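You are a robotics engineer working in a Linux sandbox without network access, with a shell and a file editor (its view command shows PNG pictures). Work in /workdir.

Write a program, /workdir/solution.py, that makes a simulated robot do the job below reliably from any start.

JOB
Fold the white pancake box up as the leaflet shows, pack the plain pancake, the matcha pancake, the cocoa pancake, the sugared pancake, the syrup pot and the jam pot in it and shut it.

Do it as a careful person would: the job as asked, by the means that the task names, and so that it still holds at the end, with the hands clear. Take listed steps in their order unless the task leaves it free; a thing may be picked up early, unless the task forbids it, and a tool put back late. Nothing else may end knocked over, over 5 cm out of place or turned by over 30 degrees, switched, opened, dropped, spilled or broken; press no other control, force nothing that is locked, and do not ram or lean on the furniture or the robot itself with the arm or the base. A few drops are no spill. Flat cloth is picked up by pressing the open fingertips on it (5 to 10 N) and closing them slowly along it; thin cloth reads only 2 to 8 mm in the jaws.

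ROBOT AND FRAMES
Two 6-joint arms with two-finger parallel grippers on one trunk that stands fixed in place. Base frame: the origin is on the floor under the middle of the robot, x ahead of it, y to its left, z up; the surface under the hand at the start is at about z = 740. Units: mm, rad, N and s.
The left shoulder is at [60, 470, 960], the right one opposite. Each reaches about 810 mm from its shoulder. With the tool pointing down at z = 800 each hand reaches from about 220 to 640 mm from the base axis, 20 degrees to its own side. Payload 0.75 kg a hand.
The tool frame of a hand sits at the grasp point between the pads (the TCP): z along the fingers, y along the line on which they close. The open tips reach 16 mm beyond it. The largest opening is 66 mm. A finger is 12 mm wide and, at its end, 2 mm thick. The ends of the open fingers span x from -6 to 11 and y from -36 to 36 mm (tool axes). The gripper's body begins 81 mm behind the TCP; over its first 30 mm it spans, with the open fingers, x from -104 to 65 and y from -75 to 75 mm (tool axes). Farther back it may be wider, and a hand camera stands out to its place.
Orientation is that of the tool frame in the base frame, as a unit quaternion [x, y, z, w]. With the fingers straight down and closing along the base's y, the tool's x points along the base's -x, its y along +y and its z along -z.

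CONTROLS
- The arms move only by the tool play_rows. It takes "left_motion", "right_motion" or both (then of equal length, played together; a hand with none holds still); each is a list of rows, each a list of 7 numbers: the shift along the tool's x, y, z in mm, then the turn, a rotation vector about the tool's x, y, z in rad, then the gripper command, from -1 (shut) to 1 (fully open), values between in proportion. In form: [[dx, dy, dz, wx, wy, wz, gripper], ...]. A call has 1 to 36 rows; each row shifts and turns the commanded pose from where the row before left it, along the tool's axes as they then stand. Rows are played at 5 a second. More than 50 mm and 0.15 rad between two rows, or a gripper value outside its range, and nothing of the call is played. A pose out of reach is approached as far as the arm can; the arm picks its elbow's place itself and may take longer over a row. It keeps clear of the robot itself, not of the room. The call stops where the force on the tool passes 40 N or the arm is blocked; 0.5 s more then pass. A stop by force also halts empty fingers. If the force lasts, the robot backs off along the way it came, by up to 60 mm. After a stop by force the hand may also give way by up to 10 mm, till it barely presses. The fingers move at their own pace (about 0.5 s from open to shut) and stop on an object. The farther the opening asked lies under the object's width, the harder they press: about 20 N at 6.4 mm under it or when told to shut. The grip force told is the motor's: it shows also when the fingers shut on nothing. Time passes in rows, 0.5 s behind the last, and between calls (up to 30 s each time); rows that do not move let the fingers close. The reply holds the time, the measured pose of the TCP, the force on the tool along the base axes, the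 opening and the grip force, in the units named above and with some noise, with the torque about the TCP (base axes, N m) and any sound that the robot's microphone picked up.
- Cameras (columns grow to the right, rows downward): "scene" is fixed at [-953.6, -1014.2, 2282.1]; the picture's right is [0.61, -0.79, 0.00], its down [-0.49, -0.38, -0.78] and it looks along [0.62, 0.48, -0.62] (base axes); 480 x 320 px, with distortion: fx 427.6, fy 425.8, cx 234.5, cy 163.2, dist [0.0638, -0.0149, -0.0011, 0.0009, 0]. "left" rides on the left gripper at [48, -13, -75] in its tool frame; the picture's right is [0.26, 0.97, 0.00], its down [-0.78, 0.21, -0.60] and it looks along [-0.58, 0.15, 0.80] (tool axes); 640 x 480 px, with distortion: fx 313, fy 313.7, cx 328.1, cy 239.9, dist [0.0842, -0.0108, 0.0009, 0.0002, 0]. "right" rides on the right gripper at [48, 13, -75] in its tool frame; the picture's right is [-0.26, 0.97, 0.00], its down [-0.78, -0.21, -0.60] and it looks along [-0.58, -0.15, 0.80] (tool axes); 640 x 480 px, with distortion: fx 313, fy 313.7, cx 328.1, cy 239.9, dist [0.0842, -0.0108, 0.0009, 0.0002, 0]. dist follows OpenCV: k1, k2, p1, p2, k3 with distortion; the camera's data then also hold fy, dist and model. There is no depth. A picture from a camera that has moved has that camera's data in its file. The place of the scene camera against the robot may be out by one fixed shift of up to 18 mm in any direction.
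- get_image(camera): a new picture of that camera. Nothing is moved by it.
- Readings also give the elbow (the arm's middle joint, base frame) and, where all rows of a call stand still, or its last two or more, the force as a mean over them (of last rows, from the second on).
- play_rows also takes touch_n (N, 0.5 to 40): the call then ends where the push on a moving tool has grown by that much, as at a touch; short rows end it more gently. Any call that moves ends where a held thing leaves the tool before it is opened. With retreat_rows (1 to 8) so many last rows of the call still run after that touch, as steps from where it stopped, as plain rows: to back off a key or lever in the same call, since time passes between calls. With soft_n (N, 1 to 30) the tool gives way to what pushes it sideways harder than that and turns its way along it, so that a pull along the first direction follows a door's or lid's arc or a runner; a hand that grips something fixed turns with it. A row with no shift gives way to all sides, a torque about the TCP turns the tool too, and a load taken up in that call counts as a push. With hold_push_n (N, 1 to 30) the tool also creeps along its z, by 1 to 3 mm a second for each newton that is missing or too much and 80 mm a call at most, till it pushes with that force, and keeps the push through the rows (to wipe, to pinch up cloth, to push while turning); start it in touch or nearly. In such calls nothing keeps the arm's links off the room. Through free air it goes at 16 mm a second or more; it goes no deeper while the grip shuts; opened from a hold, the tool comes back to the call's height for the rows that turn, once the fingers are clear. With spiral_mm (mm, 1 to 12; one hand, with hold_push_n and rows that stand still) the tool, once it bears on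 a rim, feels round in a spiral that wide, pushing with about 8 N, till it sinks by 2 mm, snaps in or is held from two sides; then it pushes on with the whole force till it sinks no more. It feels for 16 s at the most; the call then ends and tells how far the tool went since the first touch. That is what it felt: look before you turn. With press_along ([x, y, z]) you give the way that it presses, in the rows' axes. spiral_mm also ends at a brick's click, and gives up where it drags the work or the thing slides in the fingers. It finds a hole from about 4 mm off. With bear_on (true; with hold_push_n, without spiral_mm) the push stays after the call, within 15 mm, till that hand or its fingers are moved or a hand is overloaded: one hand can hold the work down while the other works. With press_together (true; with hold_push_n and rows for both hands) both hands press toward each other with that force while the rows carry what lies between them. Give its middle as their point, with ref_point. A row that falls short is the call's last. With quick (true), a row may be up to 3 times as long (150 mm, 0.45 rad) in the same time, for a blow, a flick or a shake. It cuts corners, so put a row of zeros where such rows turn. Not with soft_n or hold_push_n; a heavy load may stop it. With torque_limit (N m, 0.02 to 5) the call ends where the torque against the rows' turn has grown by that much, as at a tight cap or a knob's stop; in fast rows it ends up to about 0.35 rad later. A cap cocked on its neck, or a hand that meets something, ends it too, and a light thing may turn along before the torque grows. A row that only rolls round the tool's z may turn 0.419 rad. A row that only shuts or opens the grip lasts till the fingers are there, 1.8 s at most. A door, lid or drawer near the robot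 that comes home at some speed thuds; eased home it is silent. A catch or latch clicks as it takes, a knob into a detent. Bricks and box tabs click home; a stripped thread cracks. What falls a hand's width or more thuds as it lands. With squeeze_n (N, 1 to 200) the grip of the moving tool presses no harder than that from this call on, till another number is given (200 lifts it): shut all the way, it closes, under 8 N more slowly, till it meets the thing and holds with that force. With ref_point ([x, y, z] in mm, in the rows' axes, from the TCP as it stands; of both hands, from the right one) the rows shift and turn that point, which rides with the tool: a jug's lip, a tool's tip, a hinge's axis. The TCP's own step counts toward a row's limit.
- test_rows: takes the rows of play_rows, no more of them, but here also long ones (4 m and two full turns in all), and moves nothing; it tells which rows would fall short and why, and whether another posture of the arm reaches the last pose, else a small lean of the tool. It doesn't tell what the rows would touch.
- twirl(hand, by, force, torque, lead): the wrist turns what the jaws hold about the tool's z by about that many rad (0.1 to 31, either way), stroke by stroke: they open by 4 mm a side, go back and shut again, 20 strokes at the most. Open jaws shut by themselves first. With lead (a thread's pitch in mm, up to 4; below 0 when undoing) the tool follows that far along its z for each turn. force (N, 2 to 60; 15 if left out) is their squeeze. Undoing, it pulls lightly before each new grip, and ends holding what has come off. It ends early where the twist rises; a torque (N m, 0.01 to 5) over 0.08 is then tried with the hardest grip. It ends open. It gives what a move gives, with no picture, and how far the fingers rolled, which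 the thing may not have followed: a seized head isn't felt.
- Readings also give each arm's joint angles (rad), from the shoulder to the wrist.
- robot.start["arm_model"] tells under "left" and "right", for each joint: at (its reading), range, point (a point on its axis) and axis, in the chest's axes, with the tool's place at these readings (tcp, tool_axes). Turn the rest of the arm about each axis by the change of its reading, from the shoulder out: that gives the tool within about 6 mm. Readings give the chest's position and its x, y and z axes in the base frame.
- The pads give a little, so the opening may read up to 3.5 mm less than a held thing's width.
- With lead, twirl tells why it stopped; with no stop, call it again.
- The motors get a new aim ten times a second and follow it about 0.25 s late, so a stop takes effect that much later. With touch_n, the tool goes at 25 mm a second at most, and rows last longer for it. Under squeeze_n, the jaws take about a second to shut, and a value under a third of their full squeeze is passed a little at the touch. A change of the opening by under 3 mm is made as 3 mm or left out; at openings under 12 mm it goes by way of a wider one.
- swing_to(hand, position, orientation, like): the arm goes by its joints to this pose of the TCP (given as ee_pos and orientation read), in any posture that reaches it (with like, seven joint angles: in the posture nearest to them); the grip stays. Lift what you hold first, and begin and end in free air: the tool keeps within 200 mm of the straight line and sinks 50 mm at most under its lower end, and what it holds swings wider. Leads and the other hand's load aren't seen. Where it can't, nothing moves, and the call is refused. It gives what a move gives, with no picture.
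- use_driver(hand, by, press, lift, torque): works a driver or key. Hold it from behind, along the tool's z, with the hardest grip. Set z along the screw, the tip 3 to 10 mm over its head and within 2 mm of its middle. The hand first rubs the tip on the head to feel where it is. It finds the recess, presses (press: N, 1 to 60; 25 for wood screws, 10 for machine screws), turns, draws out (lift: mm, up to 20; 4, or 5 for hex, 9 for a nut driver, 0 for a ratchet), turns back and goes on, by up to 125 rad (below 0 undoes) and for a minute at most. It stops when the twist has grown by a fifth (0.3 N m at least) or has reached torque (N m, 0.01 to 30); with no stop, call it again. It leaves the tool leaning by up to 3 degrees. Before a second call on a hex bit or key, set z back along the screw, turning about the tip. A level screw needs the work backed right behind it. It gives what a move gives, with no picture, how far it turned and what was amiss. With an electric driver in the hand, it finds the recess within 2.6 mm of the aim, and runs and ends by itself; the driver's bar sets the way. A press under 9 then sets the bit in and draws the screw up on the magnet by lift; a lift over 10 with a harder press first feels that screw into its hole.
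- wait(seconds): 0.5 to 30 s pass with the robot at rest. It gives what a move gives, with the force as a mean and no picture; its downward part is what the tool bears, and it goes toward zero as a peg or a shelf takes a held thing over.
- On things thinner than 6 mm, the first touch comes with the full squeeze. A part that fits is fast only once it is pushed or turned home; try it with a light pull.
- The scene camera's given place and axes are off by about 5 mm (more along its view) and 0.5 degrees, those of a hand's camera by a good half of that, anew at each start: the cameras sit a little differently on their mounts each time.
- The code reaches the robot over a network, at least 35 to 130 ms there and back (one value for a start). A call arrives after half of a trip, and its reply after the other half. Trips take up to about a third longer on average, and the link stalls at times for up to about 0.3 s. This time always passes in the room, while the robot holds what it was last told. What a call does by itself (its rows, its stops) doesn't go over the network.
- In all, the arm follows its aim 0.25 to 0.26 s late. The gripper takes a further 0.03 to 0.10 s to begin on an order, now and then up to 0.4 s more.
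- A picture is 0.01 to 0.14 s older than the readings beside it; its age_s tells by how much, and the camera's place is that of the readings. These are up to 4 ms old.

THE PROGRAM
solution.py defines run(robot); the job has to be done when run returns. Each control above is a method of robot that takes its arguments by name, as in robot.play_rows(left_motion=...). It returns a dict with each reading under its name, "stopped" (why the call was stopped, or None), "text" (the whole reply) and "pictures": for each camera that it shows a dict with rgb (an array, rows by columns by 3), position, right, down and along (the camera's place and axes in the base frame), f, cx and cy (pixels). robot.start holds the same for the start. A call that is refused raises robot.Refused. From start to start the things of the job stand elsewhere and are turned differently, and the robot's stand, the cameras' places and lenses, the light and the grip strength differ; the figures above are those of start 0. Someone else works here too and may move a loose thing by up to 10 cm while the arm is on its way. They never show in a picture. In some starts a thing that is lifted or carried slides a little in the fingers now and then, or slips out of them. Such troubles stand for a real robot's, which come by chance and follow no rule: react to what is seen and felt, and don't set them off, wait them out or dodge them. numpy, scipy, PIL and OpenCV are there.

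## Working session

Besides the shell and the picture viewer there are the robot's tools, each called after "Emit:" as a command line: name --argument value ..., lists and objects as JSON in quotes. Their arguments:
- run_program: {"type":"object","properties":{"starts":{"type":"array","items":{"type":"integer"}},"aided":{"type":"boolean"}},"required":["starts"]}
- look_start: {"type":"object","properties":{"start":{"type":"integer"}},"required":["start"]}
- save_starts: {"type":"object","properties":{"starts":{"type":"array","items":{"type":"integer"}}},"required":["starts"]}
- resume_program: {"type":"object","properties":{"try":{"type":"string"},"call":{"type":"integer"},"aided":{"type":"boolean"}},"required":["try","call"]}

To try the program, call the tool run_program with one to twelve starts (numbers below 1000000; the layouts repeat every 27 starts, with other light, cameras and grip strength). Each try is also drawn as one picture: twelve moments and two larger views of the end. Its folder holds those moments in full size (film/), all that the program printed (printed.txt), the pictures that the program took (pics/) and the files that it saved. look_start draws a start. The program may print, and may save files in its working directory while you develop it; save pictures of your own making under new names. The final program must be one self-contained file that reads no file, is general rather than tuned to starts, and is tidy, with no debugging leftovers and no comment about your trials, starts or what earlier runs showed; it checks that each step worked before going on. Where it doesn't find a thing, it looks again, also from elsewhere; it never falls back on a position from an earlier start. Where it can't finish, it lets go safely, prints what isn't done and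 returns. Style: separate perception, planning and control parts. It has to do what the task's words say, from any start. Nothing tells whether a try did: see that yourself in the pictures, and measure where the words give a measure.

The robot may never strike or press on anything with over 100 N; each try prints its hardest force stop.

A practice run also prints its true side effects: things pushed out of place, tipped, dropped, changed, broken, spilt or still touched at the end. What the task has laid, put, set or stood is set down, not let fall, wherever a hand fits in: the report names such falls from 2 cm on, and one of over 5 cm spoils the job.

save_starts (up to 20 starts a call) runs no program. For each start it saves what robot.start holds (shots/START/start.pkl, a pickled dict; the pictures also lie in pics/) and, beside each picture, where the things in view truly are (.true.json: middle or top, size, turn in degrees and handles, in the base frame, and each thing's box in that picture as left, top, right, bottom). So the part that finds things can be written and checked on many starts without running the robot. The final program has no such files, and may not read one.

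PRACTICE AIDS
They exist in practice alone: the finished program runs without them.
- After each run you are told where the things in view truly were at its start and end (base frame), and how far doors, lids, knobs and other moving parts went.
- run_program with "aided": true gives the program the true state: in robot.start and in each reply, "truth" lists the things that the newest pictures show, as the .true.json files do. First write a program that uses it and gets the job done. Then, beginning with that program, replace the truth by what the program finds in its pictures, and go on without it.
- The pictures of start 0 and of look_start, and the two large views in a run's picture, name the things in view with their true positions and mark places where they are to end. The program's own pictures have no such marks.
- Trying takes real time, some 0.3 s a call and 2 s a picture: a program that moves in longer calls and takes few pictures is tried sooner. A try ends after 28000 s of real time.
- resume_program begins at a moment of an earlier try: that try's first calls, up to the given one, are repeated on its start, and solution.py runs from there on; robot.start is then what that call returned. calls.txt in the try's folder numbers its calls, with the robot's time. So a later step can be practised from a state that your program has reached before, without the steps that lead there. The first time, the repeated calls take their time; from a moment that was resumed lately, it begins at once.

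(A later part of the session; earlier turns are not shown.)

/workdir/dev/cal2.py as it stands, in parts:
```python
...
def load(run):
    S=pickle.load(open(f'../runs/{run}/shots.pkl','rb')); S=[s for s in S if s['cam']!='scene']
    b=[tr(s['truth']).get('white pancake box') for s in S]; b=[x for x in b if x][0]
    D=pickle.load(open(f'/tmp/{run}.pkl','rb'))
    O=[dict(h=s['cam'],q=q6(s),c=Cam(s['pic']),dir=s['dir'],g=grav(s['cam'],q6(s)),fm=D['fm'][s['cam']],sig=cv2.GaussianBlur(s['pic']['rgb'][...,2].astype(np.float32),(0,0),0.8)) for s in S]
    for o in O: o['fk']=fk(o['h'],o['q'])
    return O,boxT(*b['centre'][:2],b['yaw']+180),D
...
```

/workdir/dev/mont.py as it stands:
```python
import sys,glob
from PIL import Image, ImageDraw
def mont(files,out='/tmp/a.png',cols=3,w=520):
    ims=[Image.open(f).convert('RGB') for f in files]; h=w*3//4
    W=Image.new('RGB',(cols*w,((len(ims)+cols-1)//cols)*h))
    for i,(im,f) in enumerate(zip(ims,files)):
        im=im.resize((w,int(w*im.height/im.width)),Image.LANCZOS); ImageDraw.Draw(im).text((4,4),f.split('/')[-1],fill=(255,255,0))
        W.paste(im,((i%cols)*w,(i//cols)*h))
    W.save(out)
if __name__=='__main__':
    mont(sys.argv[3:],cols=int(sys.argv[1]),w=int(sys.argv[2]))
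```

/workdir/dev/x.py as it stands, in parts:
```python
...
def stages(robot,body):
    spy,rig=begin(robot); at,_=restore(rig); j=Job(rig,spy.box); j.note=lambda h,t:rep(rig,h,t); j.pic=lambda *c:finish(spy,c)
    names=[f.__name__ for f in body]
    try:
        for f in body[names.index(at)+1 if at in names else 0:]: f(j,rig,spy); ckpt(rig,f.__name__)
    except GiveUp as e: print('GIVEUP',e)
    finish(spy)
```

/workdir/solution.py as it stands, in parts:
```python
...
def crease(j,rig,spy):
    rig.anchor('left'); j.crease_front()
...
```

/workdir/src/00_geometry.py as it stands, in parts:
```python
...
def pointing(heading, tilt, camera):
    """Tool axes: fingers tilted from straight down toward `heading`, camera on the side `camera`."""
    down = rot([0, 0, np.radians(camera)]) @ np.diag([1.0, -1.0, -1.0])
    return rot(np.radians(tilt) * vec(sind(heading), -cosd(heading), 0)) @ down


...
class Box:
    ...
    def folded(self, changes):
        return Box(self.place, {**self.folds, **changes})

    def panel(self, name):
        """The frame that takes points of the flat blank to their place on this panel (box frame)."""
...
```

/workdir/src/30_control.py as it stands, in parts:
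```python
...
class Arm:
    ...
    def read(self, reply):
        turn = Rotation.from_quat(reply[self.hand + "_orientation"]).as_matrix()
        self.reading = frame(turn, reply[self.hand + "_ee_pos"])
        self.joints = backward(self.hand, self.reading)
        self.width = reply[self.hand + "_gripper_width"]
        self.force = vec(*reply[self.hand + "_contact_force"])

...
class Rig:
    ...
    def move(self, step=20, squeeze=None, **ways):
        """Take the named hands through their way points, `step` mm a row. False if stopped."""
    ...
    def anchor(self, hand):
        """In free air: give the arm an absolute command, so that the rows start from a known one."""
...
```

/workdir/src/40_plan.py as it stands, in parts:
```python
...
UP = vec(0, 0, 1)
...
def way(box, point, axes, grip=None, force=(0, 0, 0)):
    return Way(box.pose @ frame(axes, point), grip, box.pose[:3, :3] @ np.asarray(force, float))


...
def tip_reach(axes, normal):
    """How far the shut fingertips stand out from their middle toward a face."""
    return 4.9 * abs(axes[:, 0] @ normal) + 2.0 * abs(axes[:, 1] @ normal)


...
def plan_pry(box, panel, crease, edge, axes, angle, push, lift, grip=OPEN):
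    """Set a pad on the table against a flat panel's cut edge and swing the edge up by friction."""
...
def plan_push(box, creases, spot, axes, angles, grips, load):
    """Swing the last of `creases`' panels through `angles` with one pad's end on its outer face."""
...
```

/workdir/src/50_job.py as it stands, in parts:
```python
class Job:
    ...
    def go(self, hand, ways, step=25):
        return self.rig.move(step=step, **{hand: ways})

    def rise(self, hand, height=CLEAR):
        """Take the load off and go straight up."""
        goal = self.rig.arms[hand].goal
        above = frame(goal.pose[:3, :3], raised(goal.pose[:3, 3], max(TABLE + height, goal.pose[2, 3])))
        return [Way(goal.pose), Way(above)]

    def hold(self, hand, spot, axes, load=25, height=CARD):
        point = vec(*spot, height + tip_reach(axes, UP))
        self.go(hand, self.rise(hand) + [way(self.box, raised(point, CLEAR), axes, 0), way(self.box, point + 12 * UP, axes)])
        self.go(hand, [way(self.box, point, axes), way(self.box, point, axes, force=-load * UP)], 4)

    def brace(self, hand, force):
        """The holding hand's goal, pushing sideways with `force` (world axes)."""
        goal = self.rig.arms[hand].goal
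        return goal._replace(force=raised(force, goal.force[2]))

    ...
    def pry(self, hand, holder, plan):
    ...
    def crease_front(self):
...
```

```bash
cd /workdir; cat src/10_calib.py src/30_control.py src/40_plan.py src/50_job.py; cat dev/x.py; cat solution.py; cat dev/lg
```

```text
def mount(hand, error):
    """How the arm's foot truly sits, against where it is said to."""
    turn = rot(error[15:18])
    return frame(turn, SHOULDER[hand] - turn @ SHOULDER[hand] + error[12:15])


def true_tool(hand, q, error):
    """`error` holds six joint offsets, then shift and turn of the camera and of the arm's foot."""
    return mount(hand, error) @ forward(hand, q + error[:6])[0]


# ======================================================================================
# Control
# ======================================================================================

# A way point: fingertip frame, opening, and the force that the fingertips are to exert.
Way = namedtuple("Way", "pose grip force", defaults=(None, np.zeros(3)))

JOINT_STIFFNESS = vec(90, 260, 250, 60, 160, 30)  # N m / rad
OPEN = 66.0


class Arm:
    """One soft arm: what it was told, where it is, and how far its command has to lead."""

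    def __init__(self, hand, reply):
        self.hand = hand
        self.error = np.zeros(18)
        self.read(reply)
        self.command = self.reading
        self.heading = np.zeros(6)
        self.trim = np.zeros(3)
        self.goal = Way(self.tip, min(self.width, OPEN))

    def read(self, reply):
        turn = Rotation.from_quat(reply[self.hand + "_orientation"]).as_matrix()
        self.reading = frame(turn, reply[self.hand + "_ee_pos"])
        self.joints = backward(self.hand, self.reading)
        self.width = reply[self.hand + "_gripper_width"]
        self.force = vec(*reply[self.hand + "_contact_force"])

    @property
    def tip(self):
        return true_tool(self.hand, self.joints, self.error) @ TIP

    def joints_for(self, tip):
        return backward(self.hand, inverse(mount(self.hand, self.error)) @ tip @ inverse(TIP)) - self.error[:6]

    def lead(self, q, force):
        """The command that gets the joints to q against sag and friction, exerting `force`."""
        lever = 306 * np.sin(q[1]) + 200 * np.sin(q[1] + q[2])
        T, jacobian = forward(self.hand, q)
        friction = vec(3, 8 + 0.035 * lever, 8, 3.5, 3.5, 0)
        sag = vec(0, -3 - 0.054 * lever, -5, 0.048 * jacobian[2, 3], 0.027 * jacobian[2, 4] - 1, 0)
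        push = jacobian[:3].T @ force / JOINT_STIFFNESS
        twist = jacobian @ (self.heading * friction + sag + push) / 1000
        return frame(rot(twist[3:]) @ T[:3, :3], T[:3, 3] + twist[:3] + self.trim)

    def commands(self, path):
        """(command, opening) for each point of a dense path, and two more to come to rest."""
        out, before = [], self.joints_for(self.goal.pose)
        for way in path:
            q = self.joints_for(way.pose)
            self.heading = np.clip(self.heading + (q - before) / 0.001, -1, 1)
            out.append((self.lead(q, way.force), way.grip))
            before = q
        self.came = self.heading
        self.goal, self.heading = path[-1], np.zeros(6)
        return out + [out[-1], (self.lead(before, self.goal.force), self.goal.grip)]

    def densify(self, ways, step):
        path, last = [], self.goal
        for way in ways:
            way = way._replace(grip=last.grip) if way.grip is None else way
            shift, turn = apart(last.pose, way.pose)
            rolls = [self.joints_for(end.pose)[5] for end in (last, way)]
            if turn > 0.5:
                turn = max(turn, abs(rolls[1] - rolls[0]))
            count = int(max(shift / step, turn / min(0.13, step / 110), np.linalg.norm(way.force - last.force) / 7)) + 1
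            for t in np.arange(1, count + 1) / count:
                pose = blend(last.pose, way.pose, t)
                if turn > 0.5:  # the wrist has to roll the way round that its stops allow
                    fingers = unit(last.pose[:3, 2] + t * (way.pose[:3, 2] - last.pose[:3, 2]))
                    pose[:3, :3] = Rotation.align_vectors([fingers], [pose[:3, 2]])[0].as_matrix() @ pose[:3, :3]
                    pose = pose @ frame(rot([0, 0, rolls[0] + t * (rolls[1] - rolls[0]) - self.joints_for(pose)[5]]))
                path.append(Way(pose, way.grip, last.force + t * (way.force - last.force)))
            last = way
        return path

    def row_to(self, command, grip):
        step = inverse(self.command) @ command
        self.command = command
        return [*map(float, step[:3, 3]), *map(float, rotvec_of(step[:3, :3])),
                float(np.clip(2 * grip / OPEN - 1, -1, 1))]


class Rig:
    """Both arms and the link to the robot."""

    def __init__(self, robot):
        self.robot = robot
        self.reply = robot.start
        self.arms = {hand: Arm(hand, robot.start) for hand in HANDS}
        self.heard = ""

    def take(self, reply):
        self.reply = reply
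        self.heard += reply["text"]
        for arm in self.arms.values():
            arm.read(reply)

    def move(self, step=20, squeeze=None, **ways):
        """Take the named hands through their way points, `step` mm a row. False if stopped."""
        paths = {hand: self.arms[hand].densify(points, step) for hand, points in ways.items()}
        plans = {hand: self.arms[hand].commands(path) for hand, path in paths.items()}
        rows = {hand: [] for hand in plans}
        for i in range(max(map(len, plans.values()))):
            spans = {hand: (self.arms[hand].command, *plan[min(i, len(plan) - 1)]) for hand, plan in plans.items()}
            parts = 1 + max(int(max(np.divide(apart(a, b), (48, 0.145)))) for a, b, _ in spans.values())
            for hand, (a, b, grip) in spans.items():
                rows[hand] += [self.arms[hand].row_to(blend(a, b, (k + 1) / parts), grip) for k in range(parts)]
        options = {} if squeeze is None else {"squeeze_n": squeeze}
        for first in range(0, max(map(len, rows.values())), 36):
            motions = {hand + "_motion": rows[hand][first:first + 36] for hand in rows}
            self.take(self.robot.play_rows(**motions, **options))
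            if self.reply["stopped"] or "out of reach" in self.reply["text"]:
                for hand in rows:
                    arm = self.arms[hand]
                    arm.command, arm.goal = arm.reading, Way(arm.tip, arm.goal.grip)
                return False
        for arm in map(self.arms.get, rows):
            if arm.goal.pose[2, 3] > TABLE + 90 and not arm.goal.force.any():
                arm.trim += 0.2 * np.clip((arm.goal.pose - arm.tip)[:3, 3], -3, 3)
        return True

    def anchor(self, hand):
        """In free air: give the arm an absolute command, so that the rows start from a known one."""
        arm = self.arms[hand]
        command = arm.lead(arm.joints, np.zeros(3))
        self.take(self.robot.swing_to(hand=hand, position=command[:3, 3].tolist(),
                                      orientation=Rotation.from_matrix(command[:3, :3]).as_quat().tolist(),
                                      like=self.reply[hand + "_joint angles"]))
        arm.command, arm.goal = command, Way(arm.tip, arm.goal.grip)

    def settle(self, hand, within=1.2, tries=2):
        """Work off what is left between a free hand and its goal."""
        arm = self.arms[hand]
        for _ in range(tries):
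            if apart(arm.tip, arm.goal.pose)[0] < within:
                break
            missing = arm.joints_for(arm.goal.pose) - arm.joints
            arm.heading = np.clip(missing / 0.0015, -1, 1)
            self.move(**{hand: [arm.goal]})


# ======================================================================================
# Planning: way points in the box's frame
# ======================================================================================

UP = vec(0, 0, 1)
CLEAR = 95.0  # fingertip height that clears the standing walls


def way(box, point, axes, grip=None, force=(0, 0, 0)):
    return Way(box.pose @ frame(axes, point), grip, box.pose[:3, :3] @ np.asarray(force, float))


def raised(point, height):
    return vec(point[0], point[1], height)


def tip_reach(axes, normal):
    """How far the shut fingertips stand out from their middle toward a face."""
    return 4.9 * abs(axes[:, 0] @ normal) + 2.0 * abs(axes[:, 1] @ normal)


def outer_pad(axes, inward, grip):
    """From the end of the pad that faces `inward` to midway between the fingertips."""
    across = axes[:, 1] * np.sign(axes[:, 1] @ inward)
    return across * grip / 2 + UP * 4.9 * abs(axes[2, 0])


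def plan_pry(box, panel, crease, edge, axes, angle, push, lift, grip=OPEN):
    """Set a pad on the table against a flat panel's cut edge and swing the edge up by friction."""
    inward = -vec(*PANELS[crease].outward, 0)
    offset = outer_pad(axes, inward, grip)
    start = vec(*edge, 0) + offset
    reach = [way(box, start - 9 * inward + UP * z, axes, grip) for z in (CLEAR, 10)]
    touch = [way(box, start - 9 * inward - 1.5 * UP, axes, grip, -3 * UP),
             way(box, start - 1.5 * UP, axes, grip, 4 * inward - 3 * UP),
             way(box, start - 1.5 * UP, axes, grip, push * inward - 3 * UP)]
    swing = []
    for a in np.linspace(0, angle, 9):
        T = box.folded({crease: a}).panel(panel)
        force = T[:3, :3] @ (push * inward + lift * min(1, a / 17) * UP)
        swing.append(way(box, carry(T, (*edge, 0)) + offset, axes, grip, force))
    return reach, touch, swing


def plan_push(box, creases, spot, axes, angles, grips, load):
    """Swing the last of `creases`' panels through `angles` with one pad's end on its outer face."""
    inward = -vec(*PANELS[creases[-1]].outward, 0)
    ways = []
    for a, grip in zip(angles, np.broadcast_to(grips, len(angles))):
        T = box.folded(dict.fromkeys(creases, a / len(creases))).panel(creases[-1])
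        point = carry(T, (*spot, 0))
        point[2] = max(point[2], 2.5)
        ways.append(way(box, point + outer_pad(axes, inward, grip), axes, grip, load * T[:3, 2] * (a > angles[0])))
    return ways


def plan_ear(box, ear, axes, angles):
    s, t = np.sign(PANELS[ear].hinge)
    ways = []
    for a in angles:
        T = box.folded({ear: a}).panel(ear)
        gap = tip_reach(axes, T[:3, 2]) + np.interp(a, (0, 90), (9, 0))
        ways.append(way(box, carry(T, (s * 134, t * 120, -gap)), axes, 0))
    return ways


class Job:
    def __init__(self, rig, box):
        self.rig, self.box = rig, box

    def go(self, hand, ways, step=25):
        return self.rig.move(step=step, **{hand: ways})

    def rise(self, hand, height=CLEAR):
        """Take the load off and go straight up."""
        goal = self.rig.arms[hand].goal
        above = frame(goal.pose[:3, :3], raised(goal.pose[:3, 3], max(TABLE + height, goal.pose[2, 3])))
        return [Way(goal.pose), Way(above)]

    def hold(self, hand, spot, axes, load=25, height=CARD):
        point = vec(*spot, height + tip_reach(axes, UP))
        self.go(hand, self.rise(hand) + [way(self.box, raised(point, CLEAR), axes, 0), way(self.box, point + 12 * UP, axes)])
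        self.go(hand, [way(self.box, point, axes), way(self.box, point, axes, force=-load * UP)], 4)

    def brace(self, hand, force):
        """The holding hand's goal, pushing sideways with `force` (world axes)."""
        goal = self.rig.arms[hand].goal
        return goal._replace(force=raised(force, goal.force[2]))

    def drag(self, place, spots):
        axes = {"left": pointing(-75, 30, 105), "right": pointing(75, 10, -105)}
        for hand in HANDS:
            self.hold(hand, spots[hand], axes[hand], 7)
        ways = {}
        for hand in HANDS:
            goal = self.rig.arms[hand].goal
            end = on_table(*place) @ inverse(self.box.pose) @ goal.pose
            force = goal.force + 3.3 * unit(end[:3, 3] - goal.pose[:3, 3] + 1e-6)
            ways[hand] = [Way(blend(goal.pose, end, t), 0, force) for t in np.linspace(0, 1, 20)] + [Way(end, 0, goal.force)]
        self.rig.move(**ways)
        self.rig.move(**{hand: self.rise(hand) for hand in HANDS})

    def pry(self, hand, holder, plan):
        reach, touch, swing = plan
        self.go(hand, self.rise(hand) + reach)
        self.go(hand, touch, 3); self.note(hand, 'touch')
        self.rig.move(step=12, **{hand: swing, holder: [self.brace(holder, -0.7 * swing[0].force)]}); self.note(hand, 'swing')
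        back = swing[-1].pose.copy()
        back[:2, 3] = reach[-1].pose[:2, 3]
        self.rig.move(**{hand: [Way(swing[-1].pose), Way(back)], holder: [self.brace(holder, np.zeros(3))]}); self.note(hand, 'off')

    def fold_side(self, s):
        name = "near side" if s < 0 else "far side"
        axes = rot([np.radians(10), 0, 0]) @ pointing(90 + 90 * s, 8, 90 - 6 * s)
        plan = plan_pry(self.box, name, name, (s * 154.6, -20), axes, 45, 8, 3.5)
        self.pry("right", "left", plan)
        angles = [5, 20, 35, 50, 65, 80, 95, 110, 125, 138]
        ways = plan_push(self.box, [name], (s * 145, -20), axes, angles, np.interp(angles, (50, 95), (OPEN, 28)), 4)
        self.go("right", [plan[0][-1]] + ways, 10); self.note("right", 'over')
        self.go("right", [Way(w.pose) for w in ways[:3:-1]] + [Way(ways[3].pose)], 15); self.note("right", 'back')

    def fold_ear(self, hand, ear, angle):
        axes = pointing(-90, 35, 90) if hand == "left" else pointing(90, 30, -90)
        ways = plan_ear(self.box, ear, axes, np.linspace(-20, angle, 12))
        above = frame(ways[0].pose[:3, :3], raised(ways[0].pose[:3, 3], TABLE + CLEAR))
        self.go(hand, self.rise(hand) + [Way(above, 0), ways[0]]); self.note(hand, 'ear')
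        self.go(hand, ways, 12); self.note(hand, 'over')
        self.go(hand, ways[:3:-1], 15); self.note(hand, 'back')

    def crease_front(self):
        axes = pointing(-90, 20, 180)
        self.pry("left", "right", plan_pry(self.box, "inner", "front", (20, 192.6), axes, 42, 6, 2.5, 28))
        flat = self.box.folded({"front": 0})
        axes = pointing(-90, 35, 180)
        under = vec(45, 183, 4) + outer_pad(axes, vec(0, -1, 0), 28)
        self.go("left", [way(self.box, under + (0, 25, 0), axes), way(self.box, under, axes)], 10); self.note("left", "under")
        self.hold("right", (-35, 106), pointing(90, 40, -90)); self.note("right", "hold")
        flat.place = self.box.place
        ways = plan_push(flat, ["top", "inner"], (45, 183), axes, np.arange(5, 186, 15), 28, 3)
        self.go("left", ways[:10], 10); self.note("left", "140"); self.pic("left", "scene")
        self.go("left", ways[10:11], 10); self.note("left", "155")
        goal = self.rig.arms["right"].goal
        axes = pointing(90, 35, -90)
        self.go("right", [Way(goal.pose), way(self.box, (-35, 100, 14), pointing(90, 40, -90)), way(self.box, (-20, 50, 16), axes), way(self.box, (-20, -15, 16), axes)], 12); self.note("right", "out")
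        self.go("right", [way(self.box, (-20, -15, 6), axes), way(self.box, (-20, -15, 6), axes, force=-25 * UP)], 4)
        self.go("left", ways[10:], 10); self.note("left", "185"); self.pic("left")
        self.go("left", [Way(w.pose) for w in ways[:3:-1]], 15); self.note("left", "back")
"""dev harness: loads src, logs, checkpoints"""
import glob,sys,pickle,os,traceback
for _f in sorted(glob.glob('/workdir/src/*.py')): exec(compile(open(_f).read(),_f,'exec'))
np.set_printoptions(precision=1,suppress=True,linewidth=200)
def _e(o,e,b): return np.r_[np.radians(o),e[:3],np.radians(e[3:]),b[:3],np.radians(b[3:])]
ERR5={'left':_e([-0.18,0.67,0.15,0.75,-0.81,-0.53],[-2.39,0.68,4.08,0.13,0.03,-0.04],[-2.28,-1.26,1.,-0.02,-0.67,-0.02]),'right':_e([0.31,0.26,0.41,-1.01,-2.91,1.48],[1.43,0.36,-3.91,-0.25,-0.14,-0.03],[-7.15,0.62,0.86,-0.09,-0.44,0.03])}
def myname(n):
    n=n.replace('white pancake box ','').replace('right','near').replace('left','far').replace('lid wing','wing').replace('lid flap','flap').replace('wall top','top').replace(' wall','')
    return n
def ab(n): return ''.join(w[0] for w in n.split()) if ' ' in n else n
class Spy:
    """wraps the robot: keeps the truth and logs remarks"""
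    def __init__(s,robot):
        s.r=robot; s.start=robot.start; s.Refused=robot.Refused; s.box=Box((0,0,0)); s.things={}; s.tilt=0; s.short=0; s.time=robot.start.get('time_s',0); s.see(robot.start); s.fresh=set()
    def see(s,x):
        s.fresh=set()
        for t in x.get('truth') or []:
            s.things[t['name']]=t
            if t['name']=='white pancake box': s.box.place=vec(*t['centre'][:2],(t['yaw']+360)%360-180); s.tilt=t.get('tilt',0)
            elif 'now' in t: s.box.folds[myname(t['name'])]=t['now']; s.fresh.add(myname(t['name']))
    def __getattr__(s,k):
        def f(**kw):
            x=getattr(s.r,k)(**kw); s.see(x); s.time=x.get('time_s',s.time)
            extra=[l for l in x['text'].split('\n') if not l.startswith(('left_','right_','chest','time_s','truth','stops so far')) and 'joints allow' not in l]
            if k!='get_image' and (extra or x['stopped']): print('   !',x['stopped'] or '',' / '.join(extra).replace('out of reach, approached as far as the arm can','')[:200])
            if 'out of reach' in x['text']: s.short+=1
            if s.short>2: s.short=-99; raise GiveUp('short')
            return x
        return f
    def state(s): return f"{s.box.place.round().astype(int)}"+(f" tilt {s.tilt}" if s.tilt else '')+' '+' '.join(f"{ab(n)} {v:.0f}" for n,v in s.box.folds.items() if abs(v)>0.9 and n in s.fresh)
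def begin(robot):
    sys.stdout=open('log.txt','w',buffering=1); spy=Spy(robot); rig=Rig(spy)
    for h in HANDS: rig.arms[h].error=ERR5[h]; rig.arms[h].goal=rig.arms[h].goal._replace(pose=rig.arms[h].tip)
    return spy,rig
def key(r): return '/workdir/ckpt/%.1f_%s.pkl'%(r['time_s'],'_'.join('%.0f'%x for x in [*r['left_ee_pos'],*r['right_ee_pos']]))
def ckpt(rig,name,extra=None):
    rig.take(rig.robot.wait(seconds=0.5)); pickle.dump((rig.arms,rig.robot.box,name,extra),open(key(rig.reply),'wb')); print('CKPT',name,'%.1f'%rig.reply['time_s'])
def restore(rig):
    if rig.reply['time_s']<0.1:
        for h in HANDS: rig.anchor(h)
        return None,None
    num=lambda f:np.array(os.path.basename(f)[:-4].split('_'),float)*[10,1,1,1,1,1,1]
    f=min(sorted(glob.glob('/workdir/ckpt/*.pkl'),key=os.path.getmtime)[::-1],key=lambda f:np.linalg.norm(num(f)-num(key(rig.reply))))
    rig.arms,rig.robot.box,name,extra=pickle.load(open(f,'rb')); rig.robot.see(rig.reply); return name,extra
def rep(rig,h,tag=''):
    a=rig.arms[h]; B=inverse(rig.robot.box.pose); g=carry(B,a.goal.pose[:3,3])
    print(tag,h[0],g.round(),'e',carry(B,a.tip[:3,3])-g,'F',(B[:3,:3]@a.force).round(),'w%.0f'%a.width,rig.robot.state())

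def finish(spy,cams=('left','right','scene')):
    for c in cams: spy.get_image(camera=c)
def stages(robot,body):
    spy,rig=begin(robot); at,_=restore(rig); j=Job(rig,spy.box); j.note=lambda h,t:rep(rig,h,t); j.pic=lambda *c:finish(spy,c)
    names=[f.__name__ for f in body]
    try:
        for f in body[names.index(at)+1 if at in names else 0:]: f(j,rig,spy); ckpt(rig,f.__name__)
    except GiveUp as e: print('GIVEUP',e)
    finish(spy)
import sys; sys.path.insert(0,'/workdir/dev')
from x import *
def placed(j,rig,spy):
    j.drag((390,-130,0),{'left':(0,60),'right':(0,-200)}); rep(rig,'left','drag')
def sides(j,rig,spy):
    j.hold('left',(0,35),pointing(-85,35,95)); rep(rig,'left','hold')
    j.fold_side(-1); j.fold_side(1)
def backears(j,rig,spy):
    if min(spy.box.folds[n] for n in('near side','far side'))<50: raise GiveUp('side')
    for e in ('far back ear','near back ear'): j.fold_ear('right',e,145)
def ears(j,rig,spy):
    rig.move(left=j.rise('left')+[way(j.box,(0,120,CLEAR),pointing(-90,35,90))])
    j.hold('right',(0,-15),pointing(90,30,-90)); rep(rig,'right','hold')
    for e in ('far front ear','near front ear'): j.fold_ear('left',e,120)
    j.go('left',j.rise('left'))
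def crease(j,rig,spy):
    rig.anchor('left'); j.crease_front()
def run(robot): stages(robot,[placed,sides,backears,ears,crease])
#!/bin/sh
cd $(sh /workdir/dev/last.sh); pwd
python3 - <<'P'
import re
c={l.split()[1]:l.split()[0] for l in open('calls.txt') if 'wait' in l}
for l in open('log.txt'):
    l=l.rstrip()
    if l.startswith('CKPT'): l+=' call '+c.get(l.split()[-1],'?')
    print(re.sub(r'\. ',' ',re.sub(r' +',' ',l)).replace('[ ','[').replace('.]',']').replace(' ]',']')[:260])
P
tail -4 printed.txt | cut -c1-300
python3 /workdir/dev/mont.py ${1:-3} ${2:-480} $(ls pics/*.png | grep -v /000_ | sort -V | tail -${3:-6}) 2>/dev/null
```

```bash
cd /workdir; ls start0/pics pics runs/030_start5 runs/030_start5/pics | head -80; cat runs/030_start5/log.txt; cat runs/029_start5/log.txt
```

```text
pics:

runs/030_start5:
calls.txt
film
film.png
log.txt
pics
printed.txt
solution.py

runs/030_start5/pics:
077_left.json
077_left.png
078_scene.json
078_scene.png
084_left.json
084_left.png
087_left.json
087_left.png
088_right.json
088_right.png
089_scene.json
089_scene.png

start0/pics:
000_left.json
000_left.png
000_right.json
000_right.png
000_scene.json
000_scene.png
touch l [ 20. 179.   3.] e [-2.7 -2.   3.2] F [0. 8. 6.] w29 [ 396 -124    3] ns 64 nfe 62 nbe 73 fs 63 ffe 61 fbe 70
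swing l [ 20. 152.  80.] e [-11.5  -6.7  -0.2] F [-2.  2. -2.] w28 [ 396 -124    3] ns 64 nfe 62 nbe 73 fs 63 ffe 61 fbe 70
off l [ 20. 188.  80.] e [-1.6  1.7 -1.9] F [ 1. -1. -0.] w28 [ 396 -124    3] ns 64 nfe 62 nbe 73 fs 63 ffe 61 fbe 70
under l [ 45. 172.  12.] e [0.7 0.9 0.8] F [-0.  1. -1.] w28 [ 396 -124    3] ns 64 nfe 62 nbe 73 fs 63 ffe 61 fbe 70
hold r [-35. 106.   6.] e [-0.6  0.5  0.2] F [ 2.  4. 25.] w0 [ 396 -124    3] ns 64 nfe 62 nbe 73 fs 63 ffe 61
140 l [45. 95. 44.] e [-5.4 -1.3 -1.8] F [-4.  4. -0.] w28 [ 396 -124    3] ns 64 nfe 62 nbe 73 fs 63 ffe 61 fbe 70
155 l [45. 88. 35.] e [-5.9  1.5 -5. ] F [-2.  2.  0.] w28 [ 396 -124    3] ns 64 nfe 62 nbe 73 fs 63 ffe 61
out r [-20. -14.  16.] e [-0.6  0.1 -2.1] F [ 2.  0. -0.] w0 [ 396 -125    3] ns 64 nbe 73 fs 63 ffe 61
185 l [44. 81. 14.] e [-2.8  2.4 -1.5] F [-5.  4.  1.] w28 [ 397 -124    3] ns 64 nbe 73 fs 63 ffe 61
back l [ 44. 148.  50.] e [0.6 0.8 0.2] F [ 1. -0. -1.] w28 [ 397 -124    3] ns 64 nbe 73 ffe 61 fbe 70
CKPT crease 178.3
hold l [ 0. 35.  6.] e [ 0.1 -1.1  0.7] F [  8. -13.  20.] w0 [ 395 -126    2] 
touch r [-123.  -17.    4.] e [ 3.7 -3.4 -1.8] F [-7.  2. -0.] w66 [ 396 -124    3] 
swing r [-110.  -17.   44.] e [ 5.7 -3.1 -1.8] F [-8. -1.  2.] w66 [ 397 -124    3] ns 48
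off r [-133.  -17.   44.] e [ 1.3  2.  -0.4] F [ 1.  2. -0.] w66 [ 397 -124    3] ns 21
over r [-56. -19.  35.] e [-1.   0.  -0.1] F [-8. -0.  2.] w29 [ 397 -124    3] ns 136 nfe -3 nbe -3
back r [-98. -17.  40.] e [1.1 0.1 1.3] F [-1.  0. -0.] w28 [ 397 -124    3] ns 79 nfe -1 nbe -1
touch r [122. -17.   4.] e [0.3 2.  1.6] F [13.  1.  5.] w66 [ 397 -124    3] ns 70 nfe -1 nbe -1
swing r [109. -18.  44.] e [-1.1  2.1  0.3] F [ 9. -2.  2.] w66 [ 396 -123    3] ns 70 nfe -1 nbe -1 fs 45
off r [132. -17.  44.] e [0.3 0.5 5.2] F [-8. -3. -0.] w66 [ 396 -124    3] ns 70 nfe -1 nbe -1 fs 19
over r [ 56. -19.  35.] e [1.1 0.6 1.8] F [7. 2. 2.] w28 [ 396 -124    3] ns 70 nfe -1 nbe -1 fs 136 ffe -2 fbe -2
back r [ 98. -17.  40.] e [ 0.  -1.4 -0.1] F [-4. -3. -0.] w28 [ 396 -124    3] ns 70 nfe -1 nbe -1 fs 79 ffe -1 fbe -1
CKPT sides 74.7
ear r [ 134. -113.   28.] e [-2.9 -1.7 -2.5] F [-3. -1. -0.] w0 [ 396 -124    3] ns 70 nfe -1 fs 70 ffe -1
over r [ 81. -47.  39.] e [ 0.3 -1.5  0.2] F [-0. -0. -0.] w0 [ 396 -124    3] ns 70 nfe -1 fs 63 ffe -1 fbe 135
back r [  90. -117.   37.] e [-1.2 -0.4 -0.9] F [-3. -2. -0.] w0 [ 396 -124    3] ns 70 nfe -1 fs 63 ffe -1 fbe 70
ear r [-137. -113.   23.] e [-1.7 -1.1  0.7] F [-3. -0.  0.] w0 [ 396 -124    3] ns 70 nfe -1 nbe -1 fs 63 ffe -1
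over r [-86. -47.  41.] e [-0.1 -0.1 -0.9] F [-3. -2.  0.] w0 [ 396 -124    3] ns 61 nfe -1 nbe 140 fs 63 ffe -1 fbe 70
back r [ -95. -118.   38.] e [ 0.   0.9 -1.5] F [ 2. -0. -1.] w0 [ 396 -124    3] ns 61 nfe -1 nbe 73 fs 63 ffe -1
CKPT backears 103.0
hold r [ -1. -15.   5.] e [0.5 0.7 0.1] F [ 2.  2. 23.] w0 [ 397 -124    3] ns 61 nfe -1 nbe 73 fs 63 ffe -1 fbe 70
ear l [140. 113.  19.] e [ 0.5 -0.1  2.1] F [-6.  4. -0.] w0 [ 396 -124    3] ns 61 nfe -1 nbe 73 fs 63 ffe -1 fbe 70
over l [82. 62. 48.] e [-0.  -0.   0.2] F [-5.  5.  0.] w0 [ 396 -124    3] ns 61 nfe -1 nbe 73 fs 63 ffe 120 fbe 70
back l [107. 120.  35.] e [ 0.7  0.3 -0.4] F [-0. -0.  0.] w0 [ 396 -124    3] ns 61 nfe -1 nbe 73 fs 63 ffe 61 fbe 70
   !  left hand : row 18 (row 18: the arm would meet the robot's body; short by 3.0 mm and 0.0 rad)
ear l [-143.  114.   27.] e [0. 0. 0.] F [-1.  6.  8.] w0 [ 396 -124    3] ns 61 nfe -1 nbe 73 fs 63 ffe 61 fbe 70
over l [-83.  62.  49.] e [ 6.3 -3.7  0.8] F [ 2. -2.  0.] w0 [ 396 -124    3] ns 64 nfe 122 nbe 73 fs 63 ffe 61 fbe 70
back l [-107.  120.   35.] e [ 4.2 -2.3 -1.5] F [-0.  0. -2.] w0 [ 396 -124    3] ns 64 nfe 62 nbe 73 fs 63 ffe 61 fbe 70
CKPT ears 135.8
```

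View /workdir/start0/pics/000_scene.png

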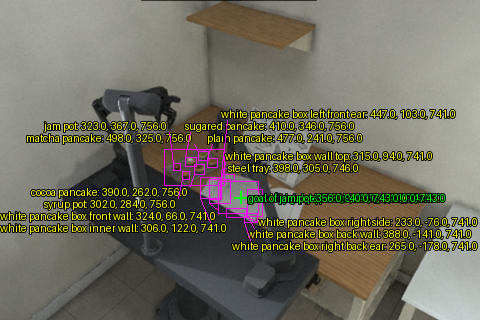

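```bash
cd /workdir; python3 dev/mont.py 3 560 runs/030_start5/pics/*.png; cat shots/5/pics/000_scene.true.json | python3 -c "
import json,sys
d=json.load(sys.stdin)
for t in (d if isinstance(d,list) else d.get('things',d)): print(t)
" | cut -c1-420
```

```text
{'name': 'white pancake box', 'centre': [424.0, -85.0, 741.0], 'size': [203.0, 163.0, 3.0], 'yaw': -174.0, 'tilt': 0, 'foot_top_z': [740.0, 743.0], 'box': [186, 162, 268, 217]}
{'name': 'plain pancake', 'centre': [354.0, 323.0, 756.0], 'size': [57.0, 57.0, 25.0], 'yaw': 93.0, 'tilt': 0, 'foot_top_z': [744.0, 769.0], 'box': [173, 110, 187, 122]}
{'name': 'white pancake box inside', 'top': [424.0, -87.0, 743.0], 'size': [176.0, 126.0], 'yaw': -174.0}
{'name': 'matcha pancake', 'centre': [358.0, 237.0, 756.0], 'size': [57.0, 57.0, 25.0], 'yaw': 173.0, 'tilt': 0, 'foot_top_z': [744.0, 769.0], 'box': [178, 121, 193, 135]}
{'name': 'cocoa pancake', 'centre': [444.0, 327.0, 756.0], 'size': [57.0, 57.0, 25.0], 'yaw': -107.0, 'tilt': 0, 'foot_top_z': [744.0, 769.0], 'box': [196, 106, 210, 117]}
{'name': 'sugared pancake', 'centre': [448.0, 242.0, 756.0], 'size': [57.0, 57.0, 25.0], 'yaw': -27.0, 'tilt': 0, 'foot_top_z': [744.0, 769.0], 'box': [201, 116, 217, 129]}
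{'name': 'syrup pot', 'centre': [533.0, 332.0, 756.0], 'size': [42.0, 42.0, 24.0], 'yaw': -87.0, 'tilt': 0, 'foot_top_z': [744.0, 768.0], 'box': [219, 102, 230, 112]}
{'name': 'jam pot', 'centre': [538.0, 246.0, 756.0], 'size': [42.0, 42.0, 24.0], 'yaw': -87.0, 'tilt': 0, 'foot_top_z': [744.0, 768.0], 'box': [226, 112, 237, 123]}
{'name': 'steel tray', 'centre': [448.0, 285.0, 746.0], 'size': [190.0, 290.0, 12.0], 'yaw': -87.0, 'tilt': 0, 'foot_top_z': [740.0, 752.0], 'box': [165, 100, 249, 141]}
{'name': 'white pancake box right front ear', 'centre': [286.0, 8.0, 741.0], 'handles': [[288.0, 31.0, 741.0]], 'moves': 'turns', 'axis': [0.99, 0.1, 0.0], 'pivot': [288.0, -21.0, 741.0], 'now': -0.0, 'shut_open': [90.0, 0.0], 'box': [167, 167, 185, 183]}
{'name': 'white pancake box right side', 'centre': [297.0, -99.0, 741.0], 'moves': 'turns', 'axis': [-0.1, 0.99, 0.0], 'pivot': [323.0, -96.0, 741.0], 'now': 0.0, 'shut_open': [90.0, 0.0], 'box': [170, 179, 201, 222]}
{'name': 'white pancake box front wall', 'centre': [413.0, 22.0, 741.0], 'moves': 'turns', 'axis': [0.99, 0.1, 0.0], 'pivot': [416.0, -4.0, 741.0], 'now': -0.0, 'shut_open': [90.0, 0.0], 'box': [181, 152, 245, 179]}
{'name': 'white pancake box wall top', 'centre': [410.0, 52.0, 741.0], 'moves': 'turns', 'axis': [0.99, 0.1, 0.0], 'pivot': [410.0, 49.0, 741.0], 'now': -0.0, 'shut_open': [90.0, 0.0], 'box': [182, 151, 239, 167]}
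{'name': 'white pancake box inner wall', 'centre': [407.0, 81.0, 741.0], 'handles': [[405.0, 99.0, 741.0]], 'moves': 'turns', 'axis': [0.99, 0.1, 0.0], 'pivot': [410.0, 55.0, 741.0], 'now': -0.0, 'shut_open': [90.0, 0.0], 'box': [179, 143, 237, 166]}
{'name': 'white pancake box right back ear', 'centre': [308.0, -206.0, 741.0], 'handles': [[315.0, -228.0, 741.0]], 'moves': 'turns', 'axis': [-0.99, -0.1, 0.0], 'pivot': [304.0, -176.0, 741.0], 'now': 0.0, 'shut_open': [90.0, 0.0], 'box': [183, 216, 208, 238]}
{'name': 'white pancake box back wall', 'centre': [436.0, -193.0, 741.0], 'moves': 'turns', 'axis': [-0.99, -0.1, 0.0], 'pivot': [433.0, -166.0, 741.0], 'now': -0.0, 'shut_open': [90.0, 0.0], 'box': [202, 195, 277, 232]}
```

View /tmp/a.png

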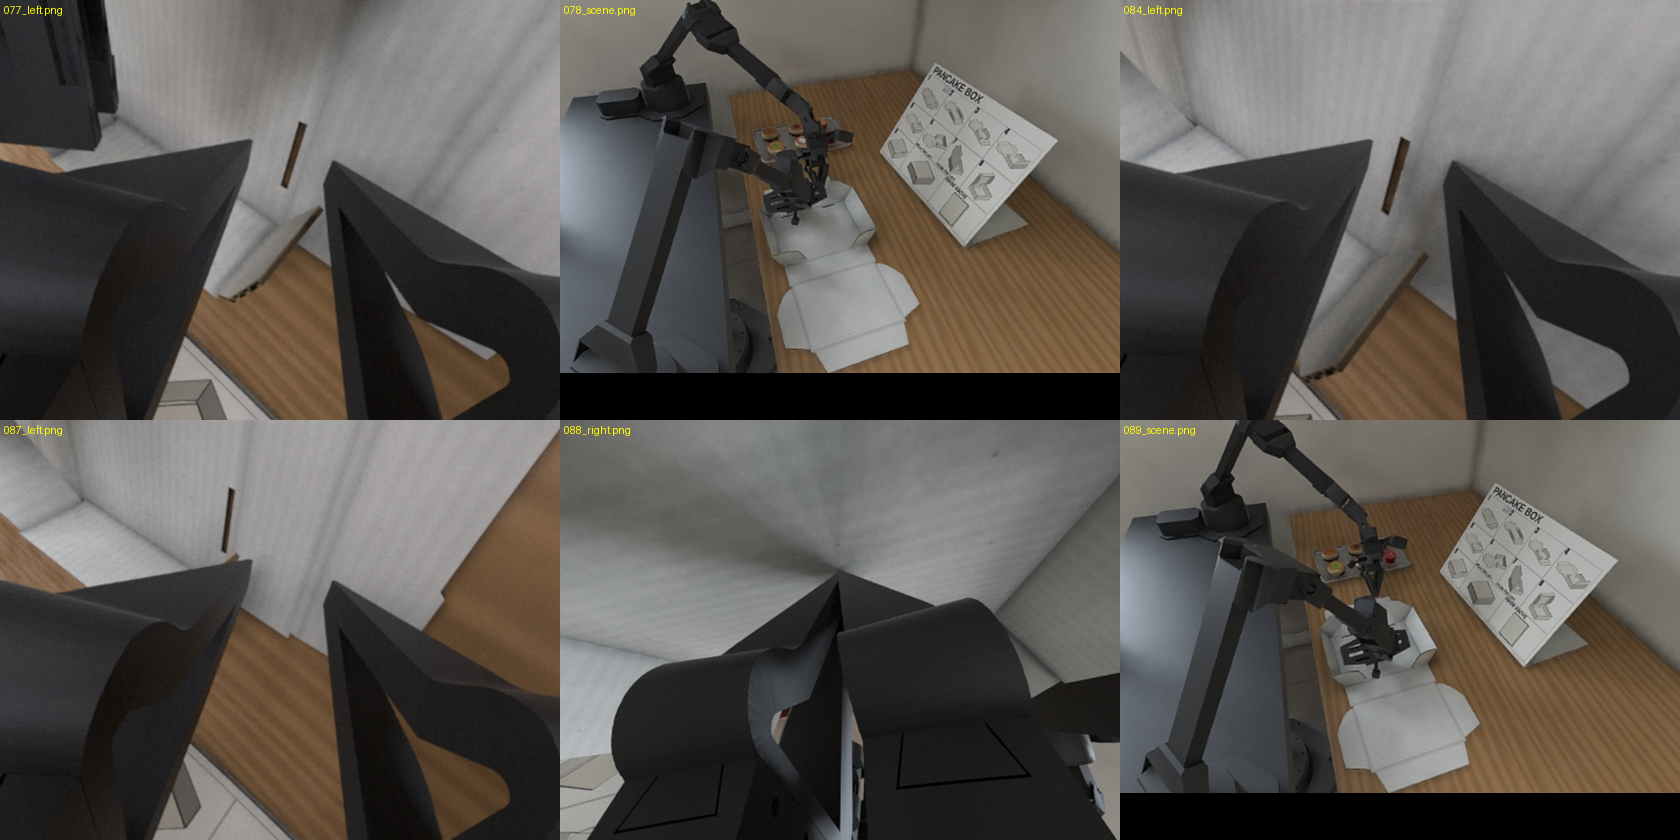

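```bash
cd /workdir; python3 - <<'P'
s=open('solution.py').read()
s=s[:s.index('def crease')]+'''def crease(j,rig,spy):
    rig.anchor('left')
    for tilt,push,down,step in [(20,6,3,12),(20,6,3,4),(20,10,3,12),(10,10,3,12),(10,10,7,12),(20,10,7,12),(35,10,7,12),(10,6,7,12),(0,10,7,12)]:
        axes=pointing(-90,tilt,180)
        reach,touch,swing=plan_pry(j.box,"inner","front",(20,192.6),axes,18,push,2.5,28)
        touch=[w._replace(force=w.force+(3-down)*UP) for w in touch]
        print('--',tilt,push,down,step)
        j.go('left',j.rise('left',30)+reach[1:] if tilt!=20 or push!=6 or step!=12 else reach)
        j.go('left',touch[:1],3); j.note('left','table')
        j.go('left',touch[1:],3); j.note('left','touch')
        rig.move(step=step,left=swing[::2],right=[j.brace('right',-0.7*swing[0].force)]); j.note('left','swing')
        rig.move(step=12,left=[Way(swing[-1].pose),reach[1]],right=[j.brace('right',np.zeros(3))])
def run(robot): stages(robot,[placed,sides,backears,ears,crease])
'''
open('solution.py','w').write(s)
P
```

```text
(no output)
```

Emit:
resume_program --try "029_start5" --call 43 --aided true

```text
start 5: the program ran to its end; ended at 228 s after 50 calls; force stops 0; side effects: pancake box is still touched; picture: runs/031_start5/film.png
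truly, at the start (base frame, mm): white pancake box middle [424.0, -85.0, 741.0], turned -174.0 degrees; plain pancake middle [354.0, 323.0, 756.0], turned 93.0 degrees; white pancake box inside top [424.0, -87.0, 743.0], turned -174.0 degrees; matcha pancake middle [358.0, 237.0, 756.0], turned 173.0 degrees; cocoa pancake middle [444.0, 327.0, 756.0], turned -107.0 degrees; sugared pancake middle [448.0, 242.0, 756.0], turned -27.0 degrees; syrup pot middle [533.0, 332.0, 756.0], turned -87.0 degrees; jam pot middle [538.0, 246.0, 756.0], turned -87.0 degrees; steel tray middle [448.0, 285.0, 746.0], turned -87.0 degrees; white pancake box right front ear middle [286.0, 8.0, 741.0], turned to -0.0 degrees (shut 90.0, open 0.0); white pancake box right side middle [297.0, -99.0, 741.0], turned to 0.0 degrees (shut 90.0, open 0.0); white pancake box front wall middle [413.0, 22.0, 741.0], turned to -0.0 degrees (shut 90.0, open 0.0); white pancake box wall top middle [410.0, 52.0, 741.0], turned to -0.0 degrees (shut 90.0, open 0.0); white pancake box inner wall middle [407.0, 81.0, 741.0], turned to -0.0 degrees (shut 90.0, open 0.0); white pancake box right back ear middle [308.0, -206.0, 741.0], turned to 0.0 degrees (shut 90.0, open 0.0); white pancake box back wall middle [436.0, -193.0, 741.0], turned to -0.0 degrees (shut 90.0, open 0.0)
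truly, at the end (base frame, mm): white pancake box middle [395.0, -126.0, 741.0], turned -177.0 degrees; plain pancake middle [354.0, 323.0, 756.0], turned 93.0 degrees; white pancake box inside top [396.0, -128.0, 743.0], turned -177.0 degrees; matcha pancake middle [358.0, 237.0, 756.0], turned 173.0 degrees; syrup pot middle [533.0, 332.0, 756.0], turned -87.0 degrees; jam pot middle [538.0, 246.0, 756.0], turned -87.0 degrees; white pancake box inner wall middle [388.0, 41.0, 742.0], turned to 0.1 degrees (shut 90.0, open 0.0); white pancake box wall top middle [389.0, 12.0, 742.0], turned to -0.1 degrees (shut 90.0, open 0.0); white pancake box front wall middle [390.0, -18.0, 742.0], turned to 0.0 degrees (shut 90.0, open 0.0); white pancake box back wall middle [400.0, -234.0, 741.0], turned to 0.0 degrees (shut 90.0, open 0.0); white pancake box right back ear middle [311.0, -217.0, 778.0], turned to 72.6 degrees (shut 90.0, open 0.0); white pancake box right side middle [282.0, -131.0, 765.0], turned to 63.8 degrees (shut 90.0, open 0.0); white pancake box left back ear middle [488.0, -210.0, 778.0], turned to 69.7 degrees (shut 90.0, open 0.0); white pancake box left side middle [509.0, -121.0, 765.0], turned to 63.0 degrees (shut 90.0, open 0.0); white pancake box left front ear middle [482.0, -29.0, 777.0], turned to 61.2 degrees (shut 90.0, open 0.0); white pancake box right front ear middle [301.0, -38.0, 777.0], turned to 62.1 degrees (shut 90.0, open 0.0)
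truly, parts that move: white pancake box right front ear turns from 90 (shut) to 0 (open) degrees: -0 at the start, -0 to 62.2 on the way, 62.1 at the end; white pancake box right side turns from 90 (shut) to 0 (open) degrees: 0 at the start, 0 to 63.8 on the way, 63.8 at the end; white pancake box front wall turns from 90 (shut) to 0 (open) degrees: -0 at the start, -0 to 9.4 on the way, 0 at the end; white pancake box wall top turns from 90 (shut) to 0 (open) degrees: -0 at the start, -0.3 to 13.1 on the way, -0.1 at the end; white pancake box inner wall turns from 90 (shut) to 0 (open) degrees: -0 at the start, -0.3 to 12.5 on the way, 0.1 at the end; white pancake box right back ear turns from 90 (shut) to 0 (open) degrees: 0 at the start, 0 to 72.7 on the way, 72.6 at the end; white pancake box back wall turns from 90 (shut) to 0 (open) degrees: -0 at the start, -0 to -0 on the way, 0 at the end; white pancake box left back ear turns from 90 (shut) to 0 (open) degrees: 69.7 at the start, 69.7 to 69.7 on the way, 69.7 at the end
```

```bash
cd /workdir; dev/lg | sed 's/ns [0-9]* //; s/[nf][fb]e [0-9]* *//g; s/fs [0-9]* *//'
```

```text
/workdir/runs/031_start5
-- 20 6 3 12
table l [20 188 3] e [-0.7 -0.3 2.8] F [3 -2 7] w28 [396 -124 3] 
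touch l [20 179 3] e [-2.4 -2 3] F [0 7 3] w29 [396 -124 3] 
swing l [20 174 39] e [-2.3 -3.5 0.7] F [3 6 0] w29 [396 -124 3] front 8 top 10 inner 10 
-- 20 6 3 4
table l [20 188 3] e [0.4 2.7 2.8] F [1 -0 1] w28 [396 -124 3] 
touch l [20 179 3] e [-1.6 -2 3.1] F [2 7 0] w29 [396 -124 3] 
swing l [20 175 39] e [-2.6 -2.9 -0.5] F [6 2 -1] w29 [396 -124 3] front 8 top 10 inner 9 
-- 20 10 3 12
table l [20 188 3] e [-1.2 0.2 2.8] F [-2 1 3] w28 [396 -124 3] 
touch l [20 180 3] e [-2.1 -3.5 3.1] F [1 12 8] w30 [396 -125 3] 
swing l [20 176 39] e [-2.6 -6.5 3.7] F [4 9 2] w29 [396 -125 3] front 7 top 13 inner 12 
-- 10 10 3 12
table l [20 188 1] e [-2 1.7 2.4] F [-4 3 3] w28 [396 -125 3] 
touch l [20 179 1] e [-3 -2.5 2.5] F [-1 13 0] w30 [396 -125 3] 
swing l [20 174 36] e [-3.4 -5.6 3.2] F [5 8 3] w30 [396 -125 3] front 8 top 12 inner 12 
-- 10 10 7 12
table l [20 188 1] e [0.4 1.7 2.4] F [3 -3 9] w28 [396 -125 3] 
touch l [20 179 1] e [-3.8 -2.5 2.6] F [5 6 7] w29 [396 -125 3] 
swing l [20 174 37] e [-3.7 -4.8 3.3] F [4 9 1] w29 [396 -125 3] front 9 top 11 inner 11 
-- 20 10 7 12
table l [20 188 3] e [-0.9 0.9 2.8] F [-2 3 9] w28 [396 -125 3] 
touch l [20 179 3] e [-2.5 -2.7 3.2] F [2 10 7] w29 [396 -125 3] 
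swing l [20 175 39] e [-2.4 -6.1 4.1] F [-0 12 1] w29 [396 -125 3] front 7 top 13 inner 12 
-- 35 10 7 12
table l [20 190 7] e [-0.4 1.7 3.2] F [-2 5 10] w28 [396 -125 3] 
touch l [20 182 7] e [-1.4 -2.5 3.7] F [3 14 13] w29 [396 -126 3] 
swing l [20 177 43] e [-2 -4.9 1.7] F [6 7 1] w29 [396 -126 3] front 7 top 12 inner 12 
-- 10 6 7 12
table l [21 188 1] e [-2.6 2 2.1] F [-4 5 11] w29 [395 -126 3] 
touch l [21 179 1] e [-2.1 -1.3 2.7] F [1 5 1] w29 [395 -126 3] 
swing l [21 174 37] e [-2.1 -3.3 1.7] F [3 5 2] w29 [395 -126 3] front 9 top 10 inner 9 
-- 0 10 7 12
table l [20 188 -2] e [-1.1 1 4.9] F [-3 5 12] w27 [395 -126 3] 
touch l [20 179 -2] e [-8.6 -11.2 5] F [1 4 4] w29 [395 -126 3] 
swing l [20 174 34] e [-14 -20.9 5.6] F [1 -2 -1] w28 [395 -126 3] 
CKPT crease 227.9 call 90
```

```bash
cd /workdir; python3 - <<'P'
import re
p='src/40_plan.py'; s=open(p).read()
s=s.replace('''    return across * grip / 2 + UP * 4.9 * abs(axes[2, 0])''','''    return across * grip / 2 + UP * tip_reach(axes, UP)''')
s=s.replace('def plan_pry(box, panel, crease, edge,','def plan_pry(box, creases, edge,').replace('''    inward = -vec(*PANELS[crease].outward, 0)
    offset''','''    inward = -vec(*PANELS[creases[-1]].outward, 0)
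    offset''').replace('''        T = box.folded({crease: a}).panel(panel)
        force = T[:3, :3] @ (push * inward + lift * min(1, a / 17) * UP)''','''        T = box.folded(dict.fromkeys(creases, a / len(creases))).panel(creases[-1])
        force = T[:3, :3] @ (push * inward + lift * min(1, a / len(creases) / 17) * UP)''')
open(p,'w').write(s)
p='src/50_job.py'; s=open(p).read()
s=s.replace('plan_pry(self.box, name, name,','plan_pry(self.box, [name],')
s=s[:s.index('    def crease_front')]+'''    def crease_front(self):
        flat, creases = self.box.folded({"front": 0}), ["top", "inner"]
        self.hold("right", (-35, 106), pointing(90, 40, -90)); self.note("right", "hold")
        plan = plan_pry(flat, creases, (20, 192.6), pointing(-90, 25, 180), 75, 8, 4, 28)
        self.pry("left", "right", plan)
        ways = plan_push(flat, creases, (30, 183), pointing(-90, 35, 180), np.arange(5, 186, 15), 28, 3)
        self.go("left", [plan[0][-1]] + ways[:10], 10); self.note("left", "140"); self.pic("left", "scene")
        self.go("left", ways[10:11], 10); self.note("left", "155")
        goal = self.rig.arms["right"].goal
        axes = pointing(90, 35, -90)
        self.go("right", [Way(goal.pose), way(self.box, (-35, 100, 14), pointing(90, 40, -90)), way(self.box, (-20, 50, 16), axes), way(self.box, (-20, -15, 16), axes)], 12); self.note("right", "out")
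        self.go("right", [way(self.box, (-20, -15, 6), axes), way(self.box, (-20, -15, 6), axes, force=-25 * UP)], 4)
        self.go("left", ways[10:], 10); self.note("left", "185"); self.pic("left")
        self.go("left", [Way(w.pose) for w in ways[:3:-1]], 15); self.note("left", "back")
'''
open(p,'w').write(s)
s=open('solution.py').read()
s=s[:s.index('def crease')]+'''def crease(j,rig,spy):
    rig.anchor('left'); j.crease_front()
def run(robot): stages(robot,[placed,sides,backears,ears,crease])
'''
open('solution.py','w').write(s)
P
```

```text
(no output)
```

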